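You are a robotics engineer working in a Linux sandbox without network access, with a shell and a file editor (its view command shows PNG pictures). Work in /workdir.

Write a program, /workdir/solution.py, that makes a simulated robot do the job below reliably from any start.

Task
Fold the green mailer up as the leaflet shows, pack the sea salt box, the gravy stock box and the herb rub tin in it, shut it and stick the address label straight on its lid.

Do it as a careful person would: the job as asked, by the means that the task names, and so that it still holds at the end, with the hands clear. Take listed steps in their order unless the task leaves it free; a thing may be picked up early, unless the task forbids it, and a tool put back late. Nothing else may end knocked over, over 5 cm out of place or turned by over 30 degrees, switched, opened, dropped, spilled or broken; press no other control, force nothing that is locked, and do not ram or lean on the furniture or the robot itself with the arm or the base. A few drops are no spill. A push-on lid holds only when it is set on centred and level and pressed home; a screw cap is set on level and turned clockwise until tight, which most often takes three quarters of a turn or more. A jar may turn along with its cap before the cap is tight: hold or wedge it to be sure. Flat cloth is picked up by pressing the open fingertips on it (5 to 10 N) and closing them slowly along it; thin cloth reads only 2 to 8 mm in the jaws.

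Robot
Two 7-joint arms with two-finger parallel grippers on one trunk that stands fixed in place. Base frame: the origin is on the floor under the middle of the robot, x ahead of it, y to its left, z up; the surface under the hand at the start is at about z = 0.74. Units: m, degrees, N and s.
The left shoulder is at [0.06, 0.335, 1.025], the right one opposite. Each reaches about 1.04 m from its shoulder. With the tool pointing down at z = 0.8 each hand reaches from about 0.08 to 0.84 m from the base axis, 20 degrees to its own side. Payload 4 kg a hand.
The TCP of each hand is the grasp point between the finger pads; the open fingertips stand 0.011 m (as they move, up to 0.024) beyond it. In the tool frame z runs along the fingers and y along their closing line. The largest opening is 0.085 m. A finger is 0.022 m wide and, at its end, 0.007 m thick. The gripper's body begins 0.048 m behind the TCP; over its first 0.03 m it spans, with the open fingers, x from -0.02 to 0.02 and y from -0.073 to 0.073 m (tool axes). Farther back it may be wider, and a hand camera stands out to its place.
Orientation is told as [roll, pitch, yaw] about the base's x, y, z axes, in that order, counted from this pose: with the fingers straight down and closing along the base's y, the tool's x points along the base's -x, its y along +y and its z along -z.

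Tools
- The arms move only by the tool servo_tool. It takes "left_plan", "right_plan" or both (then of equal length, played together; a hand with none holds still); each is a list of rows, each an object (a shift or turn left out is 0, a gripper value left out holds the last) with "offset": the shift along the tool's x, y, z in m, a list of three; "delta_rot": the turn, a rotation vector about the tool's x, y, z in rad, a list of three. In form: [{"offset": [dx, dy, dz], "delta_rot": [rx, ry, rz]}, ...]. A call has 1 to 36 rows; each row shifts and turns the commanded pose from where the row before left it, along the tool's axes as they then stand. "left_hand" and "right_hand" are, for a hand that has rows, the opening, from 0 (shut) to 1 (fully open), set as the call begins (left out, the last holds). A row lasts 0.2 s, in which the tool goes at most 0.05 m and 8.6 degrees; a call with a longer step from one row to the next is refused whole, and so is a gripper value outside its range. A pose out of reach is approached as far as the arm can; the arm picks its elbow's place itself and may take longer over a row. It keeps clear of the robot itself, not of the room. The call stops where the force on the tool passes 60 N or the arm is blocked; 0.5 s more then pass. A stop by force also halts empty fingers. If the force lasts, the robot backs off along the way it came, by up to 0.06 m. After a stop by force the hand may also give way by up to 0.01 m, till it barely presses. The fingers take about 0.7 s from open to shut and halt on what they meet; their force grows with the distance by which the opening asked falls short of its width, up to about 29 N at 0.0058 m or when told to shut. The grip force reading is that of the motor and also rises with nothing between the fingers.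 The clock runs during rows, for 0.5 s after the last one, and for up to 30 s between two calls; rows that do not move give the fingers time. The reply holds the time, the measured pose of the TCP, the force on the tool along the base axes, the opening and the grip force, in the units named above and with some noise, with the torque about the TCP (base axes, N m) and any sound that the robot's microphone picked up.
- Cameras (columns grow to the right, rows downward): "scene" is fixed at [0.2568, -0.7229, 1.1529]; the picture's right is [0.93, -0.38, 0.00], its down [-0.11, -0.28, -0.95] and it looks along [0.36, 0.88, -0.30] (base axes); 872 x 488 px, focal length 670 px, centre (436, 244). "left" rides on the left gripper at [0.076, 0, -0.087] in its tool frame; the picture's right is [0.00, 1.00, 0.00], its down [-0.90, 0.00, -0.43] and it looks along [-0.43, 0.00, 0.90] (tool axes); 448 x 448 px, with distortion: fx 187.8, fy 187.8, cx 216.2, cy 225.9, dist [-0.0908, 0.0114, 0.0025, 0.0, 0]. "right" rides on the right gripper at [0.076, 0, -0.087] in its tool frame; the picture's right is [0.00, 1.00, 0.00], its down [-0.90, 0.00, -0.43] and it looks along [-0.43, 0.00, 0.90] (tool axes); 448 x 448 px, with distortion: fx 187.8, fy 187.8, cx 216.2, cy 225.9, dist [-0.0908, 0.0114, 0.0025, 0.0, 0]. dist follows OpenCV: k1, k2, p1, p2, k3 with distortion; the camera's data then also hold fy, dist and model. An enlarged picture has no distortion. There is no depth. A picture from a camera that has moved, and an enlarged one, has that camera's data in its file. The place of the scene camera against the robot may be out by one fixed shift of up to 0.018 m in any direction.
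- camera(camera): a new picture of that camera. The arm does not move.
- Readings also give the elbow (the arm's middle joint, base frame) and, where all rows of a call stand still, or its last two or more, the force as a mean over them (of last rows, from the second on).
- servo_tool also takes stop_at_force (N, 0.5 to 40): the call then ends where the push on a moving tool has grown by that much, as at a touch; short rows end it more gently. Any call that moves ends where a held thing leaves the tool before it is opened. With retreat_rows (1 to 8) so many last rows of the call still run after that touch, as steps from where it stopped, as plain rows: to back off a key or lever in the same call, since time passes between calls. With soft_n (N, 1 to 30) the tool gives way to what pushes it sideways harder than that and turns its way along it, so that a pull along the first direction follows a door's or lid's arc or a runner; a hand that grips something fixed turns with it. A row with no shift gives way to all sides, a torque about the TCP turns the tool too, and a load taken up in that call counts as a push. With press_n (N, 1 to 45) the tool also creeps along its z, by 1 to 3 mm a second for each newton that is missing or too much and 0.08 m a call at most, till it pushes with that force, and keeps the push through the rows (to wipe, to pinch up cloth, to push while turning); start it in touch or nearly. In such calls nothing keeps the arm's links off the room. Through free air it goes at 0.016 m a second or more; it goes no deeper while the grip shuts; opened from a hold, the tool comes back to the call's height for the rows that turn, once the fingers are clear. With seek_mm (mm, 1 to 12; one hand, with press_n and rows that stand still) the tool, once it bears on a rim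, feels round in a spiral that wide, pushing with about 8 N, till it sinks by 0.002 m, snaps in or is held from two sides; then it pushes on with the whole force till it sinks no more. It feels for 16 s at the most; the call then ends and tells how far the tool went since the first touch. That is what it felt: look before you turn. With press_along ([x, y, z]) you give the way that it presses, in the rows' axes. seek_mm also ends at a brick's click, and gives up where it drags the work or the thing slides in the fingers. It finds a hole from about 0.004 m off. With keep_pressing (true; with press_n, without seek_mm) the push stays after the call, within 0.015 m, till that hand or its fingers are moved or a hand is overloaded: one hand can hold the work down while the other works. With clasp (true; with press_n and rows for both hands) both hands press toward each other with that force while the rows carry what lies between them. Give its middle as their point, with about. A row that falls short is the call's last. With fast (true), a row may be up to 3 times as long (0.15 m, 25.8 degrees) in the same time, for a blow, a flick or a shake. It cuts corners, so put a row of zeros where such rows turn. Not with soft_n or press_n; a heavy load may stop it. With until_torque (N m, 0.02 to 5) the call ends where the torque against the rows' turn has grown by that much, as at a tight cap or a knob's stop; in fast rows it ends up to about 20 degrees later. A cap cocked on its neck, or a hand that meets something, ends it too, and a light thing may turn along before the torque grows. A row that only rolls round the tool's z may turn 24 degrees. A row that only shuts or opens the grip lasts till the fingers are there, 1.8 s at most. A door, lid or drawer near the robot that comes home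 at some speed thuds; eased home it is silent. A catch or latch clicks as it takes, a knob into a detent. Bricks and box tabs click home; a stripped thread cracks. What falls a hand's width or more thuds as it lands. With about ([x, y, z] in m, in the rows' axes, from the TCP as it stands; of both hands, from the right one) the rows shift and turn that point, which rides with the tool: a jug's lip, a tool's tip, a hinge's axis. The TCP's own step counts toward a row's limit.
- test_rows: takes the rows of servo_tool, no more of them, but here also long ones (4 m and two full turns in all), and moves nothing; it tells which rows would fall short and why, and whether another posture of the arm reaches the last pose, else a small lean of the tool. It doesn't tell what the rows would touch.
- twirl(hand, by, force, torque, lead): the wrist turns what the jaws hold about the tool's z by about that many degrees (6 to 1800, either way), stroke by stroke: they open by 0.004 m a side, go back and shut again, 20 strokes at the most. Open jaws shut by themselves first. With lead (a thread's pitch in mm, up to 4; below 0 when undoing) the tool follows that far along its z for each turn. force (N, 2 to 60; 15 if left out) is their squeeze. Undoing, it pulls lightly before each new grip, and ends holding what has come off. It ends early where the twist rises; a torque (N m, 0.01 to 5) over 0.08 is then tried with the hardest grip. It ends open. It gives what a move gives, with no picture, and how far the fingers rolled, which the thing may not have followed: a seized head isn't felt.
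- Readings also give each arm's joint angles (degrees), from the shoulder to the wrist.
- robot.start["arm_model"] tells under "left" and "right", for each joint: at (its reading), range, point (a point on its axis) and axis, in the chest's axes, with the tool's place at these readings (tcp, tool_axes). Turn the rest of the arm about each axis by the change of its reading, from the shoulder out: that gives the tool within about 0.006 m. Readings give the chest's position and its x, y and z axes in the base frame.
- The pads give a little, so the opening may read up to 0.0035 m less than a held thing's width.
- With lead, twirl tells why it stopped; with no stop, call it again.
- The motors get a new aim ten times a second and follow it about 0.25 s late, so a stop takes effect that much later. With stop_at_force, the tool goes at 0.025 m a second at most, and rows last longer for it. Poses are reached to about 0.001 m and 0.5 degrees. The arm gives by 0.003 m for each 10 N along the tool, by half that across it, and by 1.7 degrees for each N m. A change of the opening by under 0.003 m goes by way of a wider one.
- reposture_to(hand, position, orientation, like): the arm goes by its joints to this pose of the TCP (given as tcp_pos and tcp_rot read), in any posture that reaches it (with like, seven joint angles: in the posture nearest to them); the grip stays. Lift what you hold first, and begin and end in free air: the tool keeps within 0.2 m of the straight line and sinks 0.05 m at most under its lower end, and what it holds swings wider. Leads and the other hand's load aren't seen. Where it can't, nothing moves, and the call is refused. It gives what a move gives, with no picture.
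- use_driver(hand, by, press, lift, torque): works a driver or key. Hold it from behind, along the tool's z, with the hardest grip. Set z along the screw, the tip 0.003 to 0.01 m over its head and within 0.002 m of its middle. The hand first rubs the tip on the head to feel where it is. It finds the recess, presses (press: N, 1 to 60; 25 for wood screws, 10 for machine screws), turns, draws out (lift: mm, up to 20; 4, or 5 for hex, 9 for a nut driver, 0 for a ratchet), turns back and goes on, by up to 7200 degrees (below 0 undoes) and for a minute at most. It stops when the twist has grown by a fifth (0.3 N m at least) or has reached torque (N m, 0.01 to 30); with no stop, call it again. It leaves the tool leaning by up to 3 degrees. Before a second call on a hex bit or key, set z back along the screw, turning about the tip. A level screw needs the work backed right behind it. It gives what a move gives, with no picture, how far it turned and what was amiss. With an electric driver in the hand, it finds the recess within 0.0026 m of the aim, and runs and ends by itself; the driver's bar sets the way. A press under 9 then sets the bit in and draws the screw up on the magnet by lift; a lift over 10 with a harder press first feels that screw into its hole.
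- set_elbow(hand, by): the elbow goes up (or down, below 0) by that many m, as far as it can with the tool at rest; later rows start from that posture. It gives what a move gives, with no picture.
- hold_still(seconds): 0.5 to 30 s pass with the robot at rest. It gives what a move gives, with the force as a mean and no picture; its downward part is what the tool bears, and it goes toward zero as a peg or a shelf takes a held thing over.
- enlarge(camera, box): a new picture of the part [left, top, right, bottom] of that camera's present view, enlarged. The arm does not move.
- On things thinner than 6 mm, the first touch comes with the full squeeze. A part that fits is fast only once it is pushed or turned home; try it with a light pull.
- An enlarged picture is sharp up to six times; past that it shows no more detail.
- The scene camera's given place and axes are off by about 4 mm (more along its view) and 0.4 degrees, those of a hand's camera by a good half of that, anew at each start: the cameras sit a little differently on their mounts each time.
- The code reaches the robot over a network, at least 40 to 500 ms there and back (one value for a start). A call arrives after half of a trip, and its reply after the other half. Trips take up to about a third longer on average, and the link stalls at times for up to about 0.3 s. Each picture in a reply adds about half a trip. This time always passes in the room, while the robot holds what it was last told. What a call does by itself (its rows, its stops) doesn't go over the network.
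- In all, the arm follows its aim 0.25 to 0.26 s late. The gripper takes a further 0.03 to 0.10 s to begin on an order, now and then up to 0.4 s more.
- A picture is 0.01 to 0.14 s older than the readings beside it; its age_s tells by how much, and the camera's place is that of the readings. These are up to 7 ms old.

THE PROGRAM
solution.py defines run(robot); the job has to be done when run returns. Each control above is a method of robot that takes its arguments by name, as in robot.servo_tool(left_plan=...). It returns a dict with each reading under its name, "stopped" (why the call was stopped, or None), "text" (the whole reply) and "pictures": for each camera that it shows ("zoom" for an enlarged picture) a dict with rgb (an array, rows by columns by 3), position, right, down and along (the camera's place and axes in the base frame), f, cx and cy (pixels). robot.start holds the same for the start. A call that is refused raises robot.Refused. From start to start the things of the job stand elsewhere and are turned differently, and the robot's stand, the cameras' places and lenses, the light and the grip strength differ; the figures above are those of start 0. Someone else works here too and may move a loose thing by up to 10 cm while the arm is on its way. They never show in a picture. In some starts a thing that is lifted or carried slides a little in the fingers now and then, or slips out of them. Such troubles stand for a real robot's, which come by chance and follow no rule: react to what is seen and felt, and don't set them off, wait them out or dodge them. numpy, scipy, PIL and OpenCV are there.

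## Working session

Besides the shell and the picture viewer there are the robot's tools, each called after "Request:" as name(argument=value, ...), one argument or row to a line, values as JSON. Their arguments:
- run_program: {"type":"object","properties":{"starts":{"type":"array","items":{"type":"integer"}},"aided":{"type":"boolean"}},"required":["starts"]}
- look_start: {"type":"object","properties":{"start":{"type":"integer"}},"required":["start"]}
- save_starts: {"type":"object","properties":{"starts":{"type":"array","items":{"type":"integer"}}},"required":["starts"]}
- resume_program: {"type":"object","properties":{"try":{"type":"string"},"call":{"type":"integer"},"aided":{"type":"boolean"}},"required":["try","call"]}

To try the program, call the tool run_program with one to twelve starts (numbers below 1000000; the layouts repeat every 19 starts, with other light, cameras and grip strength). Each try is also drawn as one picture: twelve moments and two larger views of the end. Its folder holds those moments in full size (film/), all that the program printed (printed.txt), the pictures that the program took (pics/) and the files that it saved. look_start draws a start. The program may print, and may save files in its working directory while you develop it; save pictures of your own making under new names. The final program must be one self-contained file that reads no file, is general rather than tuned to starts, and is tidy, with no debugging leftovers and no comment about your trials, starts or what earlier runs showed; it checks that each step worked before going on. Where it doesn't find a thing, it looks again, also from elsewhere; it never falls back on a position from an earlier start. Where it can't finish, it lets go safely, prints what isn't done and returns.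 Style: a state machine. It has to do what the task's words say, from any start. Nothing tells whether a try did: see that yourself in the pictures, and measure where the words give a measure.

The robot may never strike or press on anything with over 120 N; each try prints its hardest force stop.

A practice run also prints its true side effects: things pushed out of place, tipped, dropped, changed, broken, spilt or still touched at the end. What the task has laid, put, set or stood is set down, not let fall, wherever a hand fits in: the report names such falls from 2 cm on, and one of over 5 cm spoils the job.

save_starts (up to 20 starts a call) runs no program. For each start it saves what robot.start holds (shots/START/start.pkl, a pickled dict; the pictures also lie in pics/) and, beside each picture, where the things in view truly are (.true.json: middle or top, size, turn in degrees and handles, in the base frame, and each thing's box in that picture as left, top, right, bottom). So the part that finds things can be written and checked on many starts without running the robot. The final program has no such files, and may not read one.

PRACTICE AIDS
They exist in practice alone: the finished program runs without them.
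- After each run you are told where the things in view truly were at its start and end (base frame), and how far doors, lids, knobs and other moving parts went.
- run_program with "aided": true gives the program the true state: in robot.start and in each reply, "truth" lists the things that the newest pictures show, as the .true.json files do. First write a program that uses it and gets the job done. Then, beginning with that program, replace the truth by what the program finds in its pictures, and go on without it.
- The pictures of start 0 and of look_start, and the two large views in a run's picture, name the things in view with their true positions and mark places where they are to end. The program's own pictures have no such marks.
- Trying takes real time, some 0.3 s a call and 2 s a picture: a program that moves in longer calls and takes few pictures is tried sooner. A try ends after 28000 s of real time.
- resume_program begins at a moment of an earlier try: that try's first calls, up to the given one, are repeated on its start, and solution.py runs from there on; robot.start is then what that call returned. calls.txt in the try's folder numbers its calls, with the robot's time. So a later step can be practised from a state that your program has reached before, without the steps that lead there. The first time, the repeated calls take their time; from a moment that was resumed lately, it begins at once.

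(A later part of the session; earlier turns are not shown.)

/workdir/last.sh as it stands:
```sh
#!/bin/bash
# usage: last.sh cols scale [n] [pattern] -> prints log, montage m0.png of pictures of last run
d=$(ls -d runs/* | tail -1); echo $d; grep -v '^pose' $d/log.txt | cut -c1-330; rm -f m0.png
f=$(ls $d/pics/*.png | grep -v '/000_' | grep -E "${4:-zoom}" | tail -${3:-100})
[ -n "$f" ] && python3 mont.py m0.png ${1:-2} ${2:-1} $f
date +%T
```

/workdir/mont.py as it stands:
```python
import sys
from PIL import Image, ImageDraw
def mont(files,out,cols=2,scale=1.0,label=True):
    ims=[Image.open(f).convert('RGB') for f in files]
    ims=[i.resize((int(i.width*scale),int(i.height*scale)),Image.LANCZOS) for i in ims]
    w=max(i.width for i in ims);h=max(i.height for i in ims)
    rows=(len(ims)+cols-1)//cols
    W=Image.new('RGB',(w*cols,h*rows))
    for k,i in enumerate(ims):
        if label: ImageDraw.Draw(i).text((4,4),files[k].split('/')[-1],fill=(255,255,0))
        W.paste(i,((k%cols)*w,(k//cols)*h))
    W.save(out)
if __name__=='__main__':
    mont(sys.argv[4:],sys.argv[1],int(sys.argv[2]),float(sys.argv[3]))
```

Request:
resume_program(
  try="runs/046_start4",
  call=273,
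  aided=true,
)

```text
start 4: the program ran to its end; ended at 480 s after 24 calls; force stops 0; side effects: none; picture: runs/052_start4/film.png
truly, at the start (base frame, m): green mailer middle [0.52, 0.013, 0.741], turned -88.0 degrees; sea salt box middle [0.458, 0.334, 0.749], turned -66.0 degrees; green mailer inside top [0.524, 0.013, 0.743], turned -88.0 degrees; gravy stock box middle [0.584, 0.317, 0.748], turned -162.0 degrees; herb rub tin middle [0.677, 0.42, 0.749], turned -176.0 degrees; address label middle [0.627, -0.317, 0.815], turned -104.0 degrees; green mailer right wall top middle [0.527, -0.162, 0.741], turned to 0.0 degrees (shut 90.0, open 0.0); green mailer right outer wall middle [0.526, -0.122, 0.741], turned to -0.0 degrees (shut 90.0, open 0.0); green mailer right inner wall middle [0.529, -0.201, 0.741], turned to 0.0 degrees (shut 90.0, open 0.0); green mailer right front ear middle [0.431, -0.112, 0.741], turned to -0.0 degrees (shut 90.0, open 0.0); green mailer right back ear middle [0.619, -0.104, 0.741], turned to 0.0 degrees (shut 90.0, open 0.0); label feeder middle [0.663, -0.326, 0.777], turned -104.0 degrees; green mailer front wall middle [0.425, 0.009, 0.741], turned to -0.0 degrees (shut 90.0, open 0.0); green mailer back wall middle [0.616, 0.017, 0.741], turned to -0.0 degrees (shut 90.0, open 0.0); green mailer right lid wing middle [0.714, -0.093, 0.741], turned to 0.0 degrees (shut 90.0, open 0.0); green mailer left inner wall middle [0.511, 0.227, 0.741], turned to 0.0 degrees (shut 90.0, open 0.0)
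truly, at the end (base frame, m): green mailer middle [0.449, -0.005, 0.741], turned -89.0 degrees; sea salt box middle [0.458, 0.334, 0.749], turned -66.0 degrees; gravy stock box middle [0.584, 0.317, 0.748], turned -162.0 degrees; herb rub tin middle [0.677, 0.42, 0.749], turned -176.0 degrees; address label middle [0.627, -0.317, 0.815], turned -104.0 degrees; label feeder middle [0.663, -0.326, 0.777], turned -104.0 degrees; green mailer right wall top middle [0.452, -0.1, 0.815], turned to 81.1 degrees (shut 90.0, open 0.0); green mailer right outer wall middle [0.452, -0.104, 0.778], turned to 89.7 degrees (shut 90.0, open 0.0); green mailer right inner wall middle [0.452, -0.097, 0.78], turned to 98.3 degrees (shut 90.0, open 0.0); green mailer back wall middle [0.508, -0.004, 0.778], turned to 91.0 degrees (shut 90.0, open 0.0); green mailer lid middle [0.45, -0.005, 0.812], turned to 91.2 degrees (shut 90.0, open 0.0); green mailer tuck flap middle [0.393, -0.006, 0.777], turned to 88.4 degrees (shut 90.0, open 0.0); green mailer front wall middle [0.39, -0.007, 0.778], turned to 89.2 degrees (shut 90.0, open 0.0); green mailer left wall top middle [0.447, 0.09, 0.816], turned to 73.2 degrees (shut 90.0, open 0.0); green mailer left outer wall middle [0.447, 0.093, 0.778], turned to 89.8 degrees (shut 90.0, open 0.0); green mailer left inner wall middle [0.447, 0.086, 0.78], turned to 106.0 degrees (shut 90.0, open 0.0)
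truly, parts that move: green mailer right wall top turns from 90 (shut) to 0 (open) degrees: 0 at the start, 0 to 81.1 on the way, 81.1 at the end; green mailer right outer wall turns from 90 (shut) to 0 (open) degrees: -0 at the start, -0 to 89.7 on the way, 89.7 at the end; green mailer right inner wall turns from 90 (shut) to 0 (open) degrees: 0 at the start, 0 to 98.3 on the way, 98.3 at the end; green mailer right front ear turns from 90 (shut) to 0 (open) degrees: -0 at the start, -0 to -0 on the way, -0 at the end; green mailer right back ear turns from 90 (shut) to 0 (open) degrees: 0 at the start, 0 to 0 on the way, 0 at the end; green mailer front wall turns from 90 (shut) to 0 (open) degrees: -0 at the start, -0 to 89.2 on the way, 89.2 at the end; green mailer back wall turns from 90 (shut) to 0 (open) degrees: -0 at the start, -0 to 91 on the way, 91 at the end; green mailer right lid wing turns from 90 (shut) to 0 (open) degrees: 0 at the start, 0 to 0 on the way, 0 at the end
```

```bash
cd /workdir && ./last.sh 3 .6 9 | tail -34
```

```text
runs/052_start4
in 90 5 True [0. 0. 0.] 0 0 [0.814, 0.816] F [-1.1 -0.3 -0.2] L [-0.3  0.5  0. ] 0.0165 [  0.  37. -38.]
grip 7 True [0. 0. 0.] 0 0 [0.814, 0.816] F [0.8 0.7 1.6] L [-0.1 -0.4 -0.1] 0.0004 [  0.  37. -38.]
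pull (0, -0.004, 0) 10 True [0. 0. 0.] 0 0 [0.814, 0.816] F [-2.1  7.6 -0.1] L [-0.4  0.2 -0.2] 0.0004 [  0.  37. -38.]
pull (0, 0, 0) 12 True [0. 0. 0.] 0 0 [0.814, 0.816] F [ 0.2 -1.7 -0.6] L [ 0.4 -0.3 -0.1] 0.0004 [  0.  37. -38.]
pull (0, 0, 0.007) 14 True [-0.  1.  1.] 0 1 [0.816, 0.817] F [ -2.1   3.6 -13. ] L [-0.4 -0.7 -0.5] 0.0004 [  0.  37. -37.]
pull (0, 0, 0) 16 True [0. 0. 0.] 0 0 [0.814, 0.816] F [-0.4 -1.6 -0.5] L [-0.1 -0.1  0. ] 0.0004 [  0.  37. -38.]
open 18 True [0. 0. 0.] 0 0 [0.814, 0.816] F [-0.5  0.1 -0.6] L [0.2 0.7 0.1] 0.016 [  0.  37. -38.]
out False 21 True [0. 0. 0.] 0 0 [0.814, 0.816] F [ 0.3 -1.1 -0.1] L [ 0.6  0.4 -0.5] 0.016 [  0.  37. -38.]
   >> 22 right hand out of reach, approached as far as the arm can: row 10 (row 10: joint 4 at its end (1 is at the shoulder); short by 0.006 m and 6.0 degrees)
TROUBLE the right hand could not reach its aim
end #24 t479 l[-420,48,252] F[-0.4,-0.2,0.0] o0 [15,22,38,90,-14,74,-66] r[317,91,94] F[-0.5,0.0,0.6] o16 [-60,70,-68,145,-19,-55,-6] box[0,0,1] y0 t0 L=91 T=88
20:16:01
```

View /workdir/m0.png

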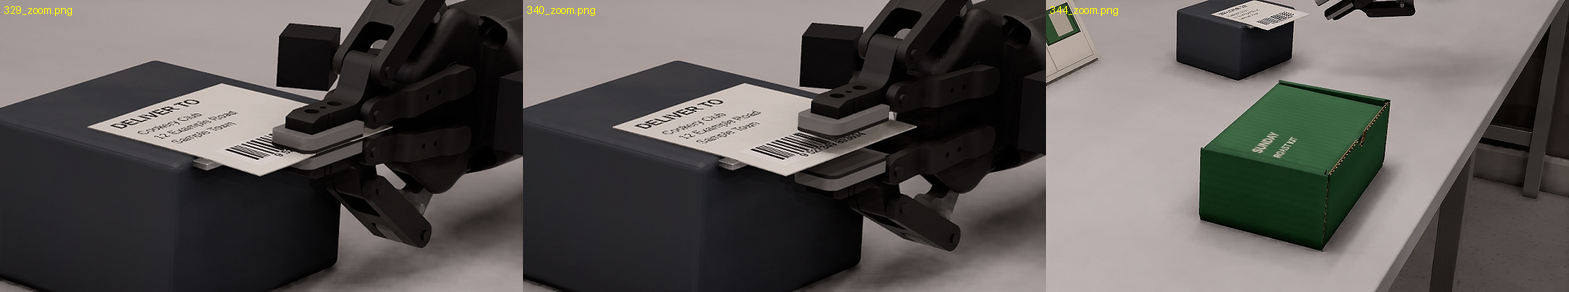

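```bash
cd /workdir && ls && cat exp.py && cat dev.py && cat build.py
```

```text
__pycache__
build.py
dev.py
exp.py
geo0.py
ik.py
last.sh
lay.py
lib.py
m0.png
m1.png
mont.py
ortho.py
pics
runs
shots
solution.py
src
start0
HIDE='lbe lfe rbe rfe lo ro li ri lt rt lw rw F B'.split()
class D(DevMixin,Shutter): pass
def run(robot):
    d=D(Arms(Spy(robot)));a=d.arms;sp=a.robot;sp.camera(camera='scene');b=d.box=Frame(.449,-.005,.74,-89)
    def lab(tag,cam='scene'):
        sp.camera(camera=cam);t=sp.T['address label'];log(tag,sp.n,'address label' in sp.fresh,(fr.to_local(t['centre'])*1e3).round(),round(t['yaw']-fr.yaw),t['tilt'],t['foot_top_z'],'F',(a.force('right')@fr.axes).round(1),'L',(a.force('left')@fr.axes).round(1),a.opening('right'),(fr.to_local(sp.T['label feeder']['centre'])*1e3).round())
    def free(): return np.linalg.norm(fr.to_local(vec(*sp.T['address label']['centre']))-fr.to_local(sp.T['label feeder']['centre'])-[0,-.037,.038])>.012
    try:
        a.go('left',b.aim((-.42,0.05,.25),TO_LEFT))
        t=sp.T['address label'];fr=Frame(*t['centre'],t['yaw'])
        def hold(p,al,tilt=0):
            aim=fr.aim((0,0,0),al,90*vec(sin(al),-cos(al)))
            pl,ax=pose_of(aim);R=turn(fr.axes[:,0],-tilt)
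            return aim_of((fr.to_base(p)-R@ax@fingertips(),R@ax),fingertips())
        for al,g in ((90,vec(-.012,-.036,0)),(5,vec(0,-.0255,0))):
            back=vec(sin(al),-cos(al),0)
            a.go('right',hold(g+.08*back+vec(0,0,.03),al),hold(g+.065*back,al),grip=.016);a.settle('right')
            a.go('right',hold(g,al),step=.015);lab(f'in {al}')
            a.stay('right',3,grip=0);lab('grip');d.snap(b.to_local(fr.origin),.11)
            for p in ((0,-.004,0),(0,0,0),(0,0,.007),(0,0,0)):
                a.go('right',*[hold(g+p,al)]*4,step=.004);lab(f'pull {p}')
            a.stay('right',3,grip=.016);lab('open');d.snap(b.to_local(fr.origin),.11)
            hit=a.go('right',hold(g+.065*back,al),step=.01,stop_at_force=8);lab(f'out {hit}')
            if hit: break
        al=55;back=vec(sin(al),-cos(al),0);g=vec(.002,-.038,0)
        if not hit:
            a.go('right',hold(g+.05*back,al),grip=.016);a.settle('right');a.go('right',hold(g,al),step=.015)
        a.stay('right',3,grip=0);lab('grip')
        L=lambda w: fr.aim((-.054,.02,w),TO_LEFT-90,(-35,-25))
        a.go('left',b.aim((0,0,.2),TO_BACK,(-20,0)),L(.05),L(.012),grip=0);a.go('left',L(-.008),step=.005);d.bear_down('left',32,2500);lab('held')
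        for p in (.004,.008,.012,.016,.02,.025,.03):
            a.shift('right',fr.axes@vec(0,-.004,.001));a.stay('right',3);lab(f'pull {p}')
            if free() or np.linalg.norm(a.force('right'))>38: break
        d.snap(b.to_local(fr.origin),.15)
    except Trouble as e: log('TROUBLE',e);d.snap();d.note('end',joints=True)
# ---- dev shim
import builtins,time
np.set_printoptions(precision=4,suppress=True,linewidth=220)
_log=open('log.txt','w')
def log(*a): builtins.print(*a,file=_log,flush=True)
SHORT={'back wall':'B','front wall':'F','lid':'L','tuck flap':'T','left back ear':'lbe','left front ear':'lfe','right back ear':'rbe','right front ear':'rfe','left outer wall':'lo','left wall top':'lt','left inner wall':'li','right outer wall':'ro','right wall top':'rt','right inner wall':'ri','left lid wing':'lw','right lid wing':'rw'}
LOOK=True;HIDE=()
class Spy:
    def __init__(s,robot): s.r=robot;s.start=robot.start;s.Refused=robot.Refused;s.T={};s.fresh=set();s.n=0;s.see(robot.start);s.sc=(robot.start.get('pictures') or {}).get('scene')
    def see(s,r):
        if r.get('truth'): s.fresh=set()
        for t in r.get('truth') or []:
            n=t['name'].replace('green mailer ','');s.T[n]=t;s.fresh.add(n)
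    def __getattr__(s,name):
        def f(**kw):
            r=getattr(s.r,name)(**kw);s.see(r);s.n+=1
            if name not in('camera','enlarge'):
                extra=[l for l in r['text'].split('\n') if not l.startswith(('clock','left_','right_','chest','left joints allow','right joints allow','truth')) and 'as much as was asked' not in l]
                if extra: log('   >>',s.n,' | '.join(extra)[:260])
            return r
        return f
class DevMixin:
    def locate(s,*a,**k):
        if s.arms.robot.n: s.arms.robot.camera(camera='scene')
        m=s.arms.robot.T['green mailer'];s.box=Frame(m['centre'][0],m['centre'][1],.74,m['yaw'])
    def note(s,tag,hands=HANDS,joints=False):
        sp=s.arms.robot
        if LOOK: sp.camera(camera='scene')
        m=sp.T.get('green mailer');out=[f"{tag} #{sp.n} t{s.arms.reading['clock']:.0f}"]
        for h in hands:
            out.append(f"{h[0]}{(s.box.to_local(s.arms.tip(h))*1e3).round().astype(int).tolist()} F{(s.arms.force(h)@s.box.axes).round(1).tolist()} o{s.arms.opening(h)*1e3:.0f}".replace(', ',','))
            if joints: out.append(str(np.round(s.arms.reading[h+'_joint angles']).astype(int).tolist()).replace(' ',''))
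        if m: out.append(f"box{(s.box.to_local(m['centre'])*1e3).round().astype(int).tolist()} y{m['yaw']-s.box.yaw:.0f} t{m['tilt']}".replace(', ',','))
        out.append(' '.join(f"{v}{'=' if k in sp.fresh else '~'}{sp.T[k]['now']:.0f}" for k,v in SHORT.items() if k in sp.T and v not in HIDE and abs(sp.T[k]['now'])>1.5))
        log(*out)
    def sight(s,good):
        t=s.arms.robot.T[good.name];return Frame(t['centre'][0],t['centre'][1],.74,t['yaw'])
    def goods(s):
        s.arms.robot.camera(camera='left')
        for g in GOODS:
            t=s.arms.robot.T[g.name];log('  ',g.name,g.name in s.arms.robot.fresh,(s.box.to_local(t['centre'])*1e3).round().tolist(),round(t['yaw']-s.box.yaw),t['tilt'])
    def snap(s,P=(0,0,.06),size=.25):
        sp=s.arms.robot
        if sp.sc is None: sp.sc=sp.camera(camera='scene')['pictures']['scene']
        c=sp.sc;d=s.box.to_base(P)-c['position'];z=d@c['along'];u=c['f']*(d@c['right'])/z+c['cx'];v=c['f']*(d@c['down'])/z+c['cy'];w=size*c['f']/z;h=w*488/872
        sp.enlarge(camera='scene',box=[int(max(0,u-w)),int(max(0,v-h)),int(min(872,u+w)),int(min(488,v+h))])
#!/usr/bin/env python3
import sys,glob
s=''.join(open(f).read() for f in sorted(glob.glob('/workdir/src/*.py')))
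if sys.argv[1]!='final': s+=open('/workdir/dev.py').read()+open('/workdir/'+(sys.argv[2] if len(sys.argv)>2 else 'exp.py')).read()
compile(s,'s','exec');open('/workdir/solution.py','w').write(s.rstrip()+'\n')
```

```bash
cd /workdir && cat src/a_head.py src/b_arms.py src/c_box.py
```

```text
"""Fold the green mailer, pack the three goods in it, shut it and label it.

Lengths are in m and angles in degrees. The mailer's own frame has its origin on the table
under the middle of its floor, u to its right, v toward its lid and w up.
"""
import re
from collections import namedtuple

import cv2
import numpy as np
from scipy.spatial.transform import Rotation

HANDS = ("left", "right")
OTHER = {"left": "right", "right": "left"}
SIDE = {"left": -1, "right": 1}


class Trouble(Exception):
    """A step did not work."""


def vec(*values):
    return np.array(values, float)


def cos(angle):
    return np.cos(np.radians(angle))


def sin(angle):
    return np.sin(np.radians(angle))


def turn(axis, angle):
    """The rotation matrix for a turn about a unit axis."""
    return Rotation.from_rotvec(np.radians(angle) * np.asarray(axis, float)).as_matrix()


def turn_z(angle):
    return np.array([[cos(angle), -sin(angle), 0], [sin(angle), cos(angle), 0], [0, 0, 1]])


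def wrap(angle, period=360):
    return (angle + period / 2) % period - period / 2


def sweep(first, last, step):
    """Even steps from first to last, both included."""
    return np.linspace(first, last, max(1, int(np.ceil(abs(last - first) / step))) + 1)


# ---------------------------------------------------------------------------- the arms

FULL_OPENING = 0.085
PAD_HALF_WIDTH = 0.011
PAD_THICKNESS = 0.0065
FINGERS_DOWN = np.diag([-1.0, 1.0, -1.0])
MAX_YAW = 25        # the wrists turn through the 360 degrees below this
SHOULDER = {"left": vec(0.06, 0.335, 1.025), "right": vec(0.06, -0.335, 1.025)}
WRIST_TO_TCP = 0.3095
WRIST_REACH = 0.25, 0.71

# The tool's point `tip` is to be at `point`, with the hand turned by `yaw` about the vertical
# and its wrist leaning toward the level vector `lean`, by that many degrees.
Aim = namedtuple("Aim", "point yaw lean tip")


def finger_reach(opening):
    """How far the fingertips stand beyond the TCP."""
    return np.sqrt(0.05715 ** 2 - (opening / 2 - 0.0054) ** 2) - 0.0329


def fingertips(opening=0.0, x=0.0, y=0.0):
    return vec(x, y, finger_reach(opening))


def lean_matrix(lean):
    return Rotation.from_rotvec(np.radians([-lean[1], lean[0], 0])).as_matrix()


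def pose_of(aim):
    axes = lean_matrix(aim.lean) @ turn_z(aim.yaw) @ FINGERS_DOWN
    return aim.point - axes @ aim.tip, axes


def within_reach(hand, aim):
    """The aim, with the wrist leaned where it would be too far from its shoulder or too near."""
    for _ in range(12):
        place, axes = pose_of(aim)
        back = SHOULDER[hand] - (place - WRIST_TO_TCP * axes[:, 2])
        excess = np.linalg.norm(back) - np.clip(np.linalg.norm(back), *WRIST_REACH)
        if abs(excess) < 1e-5:
            break
        aim = aim._replace(lean=aim.lean + back[:2] / np.linalg.norm(back[:2]) * np.clip(160 * excess, -8, 8))
    return aim


def wrist_yaw(yaw):
    return MAX_YAW - (MAX_YAW - yaw) % 360


def aim_of(pose, tip):
    place, axes = pose
    up = -axes[:, 2]
    level = np.hypot(up[0], up[1])
    lean = up[:2] * np.degrees(np.arctan2(level, up[2])) / max(level, 1e-9)
    spin = lean_matrix(lean).T @ axes @ FINGERS_DOWN
    return Aim(place + axes @ tip, wrist_yaw(np.degrees(np.arctan2(spin[1, 0], spin[0, 0]))), lean, tip)


def blend(first, last, share):
    return Aim(*(a + (b - a) * share for a, b in zip(first, last)))


def gap_between(first, last):
    """The distance and the angle between two poses."""
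    angle = np.degrees(Rotation.from_matrix(first[1].T @ last[1]).magnitude())
    return np.linalg.norm(last[0] - first[0]), angle


class Arms:
    """Moves the hands through absolute aims and keeps the newest readings."""

    def __init__(self, robot):
        self.robot = robot
        self.reading = robot.start
        self.commanded = {hand: self.pose(hand) for hand in HANDS}
        self.sounds = []

    def pose(self, hand):
        angles = self.reading[hand + "_tcp_rot"]
        axes = Rotation.from_euler("xyz", angles, degrees=True).as_matrix() @ FINGERS_DOWN
        return vec(*self.reading[hand + "_tcp_pos"]), axes

    def force(self, hand):
        return vec(*self.reading[hand + "_wrist_force"])

    def opening(self, hand):
        return self.reading[hand + "_opening"]

    def tip(self, hand, tip=None):
        """Where a point of the tool is; by default the middle of the fingertips."""
        place, axes = self.pose(hand)
        return place + axes @ (fingertips(self.opening(hand)) if tip is None else tip)

    def aim(self, hand, tip=None):
        """The hand's present aim."""
        return aim_of(self.commanded[hand], fingertips(self.opening(hand)) if tip is None else tip)

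    def move(self, paths, grips=None, step=0.04, **options):
        """Take each hand through its list of aims; tells whether a touch ended the move."""
        rows = self._rows(paths, step)
        left_over = len(next(iter(rows.values())))
        while left_over:
            part = {hand: poses[-left_over:][:36] for hand, poses in rows.items()}
            done, touched = self._send(part, grips or {}, options)
            if touched:
                return True
            left_over -= done
        return False

    def go(self, hand, *aims, grip=None, **options):
        return self.move({hand: aims}, None if grip is None else {hand: grip}, **options)

    def stay(self, hand, rows=3, grip=None, **options):
        """Rows that stand still: time for the fingers, and a mean force."""
        return self.go(hand, *[self.aim(hand)] * rows, grip=grip, **options)

    def shift(self, hand, by, **options):
        aim = self.aim(hand)
        return self.go(hand, aim._replace(point=aim.point + by), **options)

    def settle(self, hand):
        """In free air, take up the steady part of the arm's error."""
        place, axes = self.commanded[hand]
        self.commanded[hand] = place + 0.7 * (self.pose(hand)[0] - place), axes

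    def press(self, hand, force, along=(0, 0, -1), rows=5, keep=True):
        """Creep until the hand pushes with that force, and keep pushing."""
        along = (self.commanded[hand][1].T @ vec(*along)).tolist()
        self.stay(hand, rows, press_n=force, press_along=along, **({"keep_pressing": True} if keep else {}))

    def _rows(self, paths, step):
        """The pose after each row. Hands with equally many aims pass them together."""
        legs = {}
        for hand, aims in paths.items():
            last = self.aim(hand, aims[0].tip)
            if abs(last.yaw - aims[0].yaw) > 350:
                last = last._replace(yaw=aims[0].yaw + wrap(last.yaw - aims[0].yaw))
            legs[hand] = []
            for aim in aims:
                aim = within_reach(hand, aim)
                probes = [pose_of(blend(last, aim, share)) for share in np.linspace(0, 1, 7)]
                length, angle = 6 * np.max([gap_between(*pair) for pair in zip(probes, probes[1:])], 0)
                legs[hand].append((last, aim, max(1, int(np.ceil(max(length / step, angle / 8))))))
                last = aim
        if len({len(leg) for leg in legs.values()}) == 1:
            counts = np.max([[count for _, _, count in leg] for leg in legs.values()], 0)
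            legs = {hand: [(a, b, n) for (a, b, _), n in zip(leg, counts)] for hand, leg in legs.items()}
        rows = {hand: [pose_of(blend(a, b, k / n)) for a, b, n in leg for k in range(1, n + 1)]
                for hand, leg in legs.items()}
        longest = max(map(len, rows.values()))
        return {hand: poses + poses[-1:] * (longest - len(poses)) for hand, poses in rows.items()}

    def _send(self, rows, grips, options):
        """One call; tells how many rows are done and whether a touch ended it."""
        call = dict(options)
        for hand, poses in rows.items():
            place, axes = self.commanded[hand]
            call[hand + "_plan"] = plan = []
            for next_place, next_axes in poses:
                offset = axes.T @ (next_place - place)
                spin = Rotation.from_matrix(axes.T @ next_axes).as_rotvec()
                offset *= min(1, 0.0499 / max(np.linalg.norm(offset), 1e-9))
                spin *= min(1, 0.1495 / max(np.linalg.norm(spin), 1e-9))
                plan.append({"offset": offset.round(6).tolist(), "delta_rot": spin.round(6).tolist()})
                place, axes = place + axes @ offset, axes @ Rotation.from_rotvec(spin).as_matrix()
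            self.commanded[hand] = place, axes
            if hand in grips:
                call[hand + "_hand"] = float(np.clip(grips[hand] / FULL_OPENING, 0, 1))
        self.reading = self.robot.servo_tool(**call)
        stopped = self.reading["stopped"] or ""
        self.sounds += re.findall("click|thud", self.reading["text"])
        short = "out of reach" in self.reading["text"]
        wanted = dict(self.commanded)
        for hand in HANDS if stopped else rows if short or "press_n" in options else ():
            self.commanded[hand] = self.pose(hand)
            distance, angle = gap_between(wanted[hand], self.commanded[hand])
            if short and not stopped and (distance > 0.012 or angle > 5):
                raise Trouble(f"the {hand} hand could not reach its aim")
        count = len(next(iter(rows.values())))
        if not stopped:
            return count, False
        touched = "as much as was asked" in stopped
        if not touched and "left the tool" not in stopped:
            raise Trouble("the arm was stopped: " + stopped)
        gaps = [[gap_between(pose, self.pose(hand)) for pose in poses] for hand, poses in rows.items()]
        done = int(np.argmin((np.array(gaps) @ [1, 0.002]).sum(0)))
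        for hand in HANDS:
            # A stop also relaxes the hand that holds the work down.
            if hand not in rows and gap_between(wanted[hand], self.commanded[hand])[0] > 0.003:
                self._send({hand: [wanted[hand]] * 2}, {}, {})
        return done, touched


# ---------------------------------------------------------------------------- the mailer

CARD = 0.003
HINGE_W = CARD / 2
HALF_LENGTH = 0.0983        # to the creases of the side walls
HALF_WIDTH = 0.059          # to the creases of the front and back walls
WALL = 0.073
EAR_HINGE, EAR = 0.095, 0.056
WALL_TOP, INNER_WALL, TAB = 0.0068, 0.072, 0.003
LID, TUCK = 0.115, 0.066
WING_HINGE, WING = 0.087, 0.066


class Frame:
    """A place on the table with a turn about the vertical."""

    def __init__(self, x, y, z, yaw):
        self.origin, self.yaw, self.axes = vec(x, y, z), yaw, turn_z(yaw)

    def to_base(self, point):
        return self.origin + np.asarray(point, float) @ self.axes.T

    def to_local(self, point):
        return (np.asarray(point, float) - self.origin) @ self.axes

    def aim(self, point, camera, lean=(0, 0), tip=None):
        """An aim in this frame; `camera` is the direction in which the hand's camera stands out."""
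        return Aim(self.to_base(point), wrist_yaw(self.yaw + camera + 180), self.axes[:2, :2] @ vec(*lean),
                   fingertips() if tip is None else tip)


TO_RIGHT, TO_BACK, TO_LEFT, TO_FRONT = 0, 90, 180, 270
OUTWARD = {"left": TO_LEFT, "right": TO_RIGHT}
```

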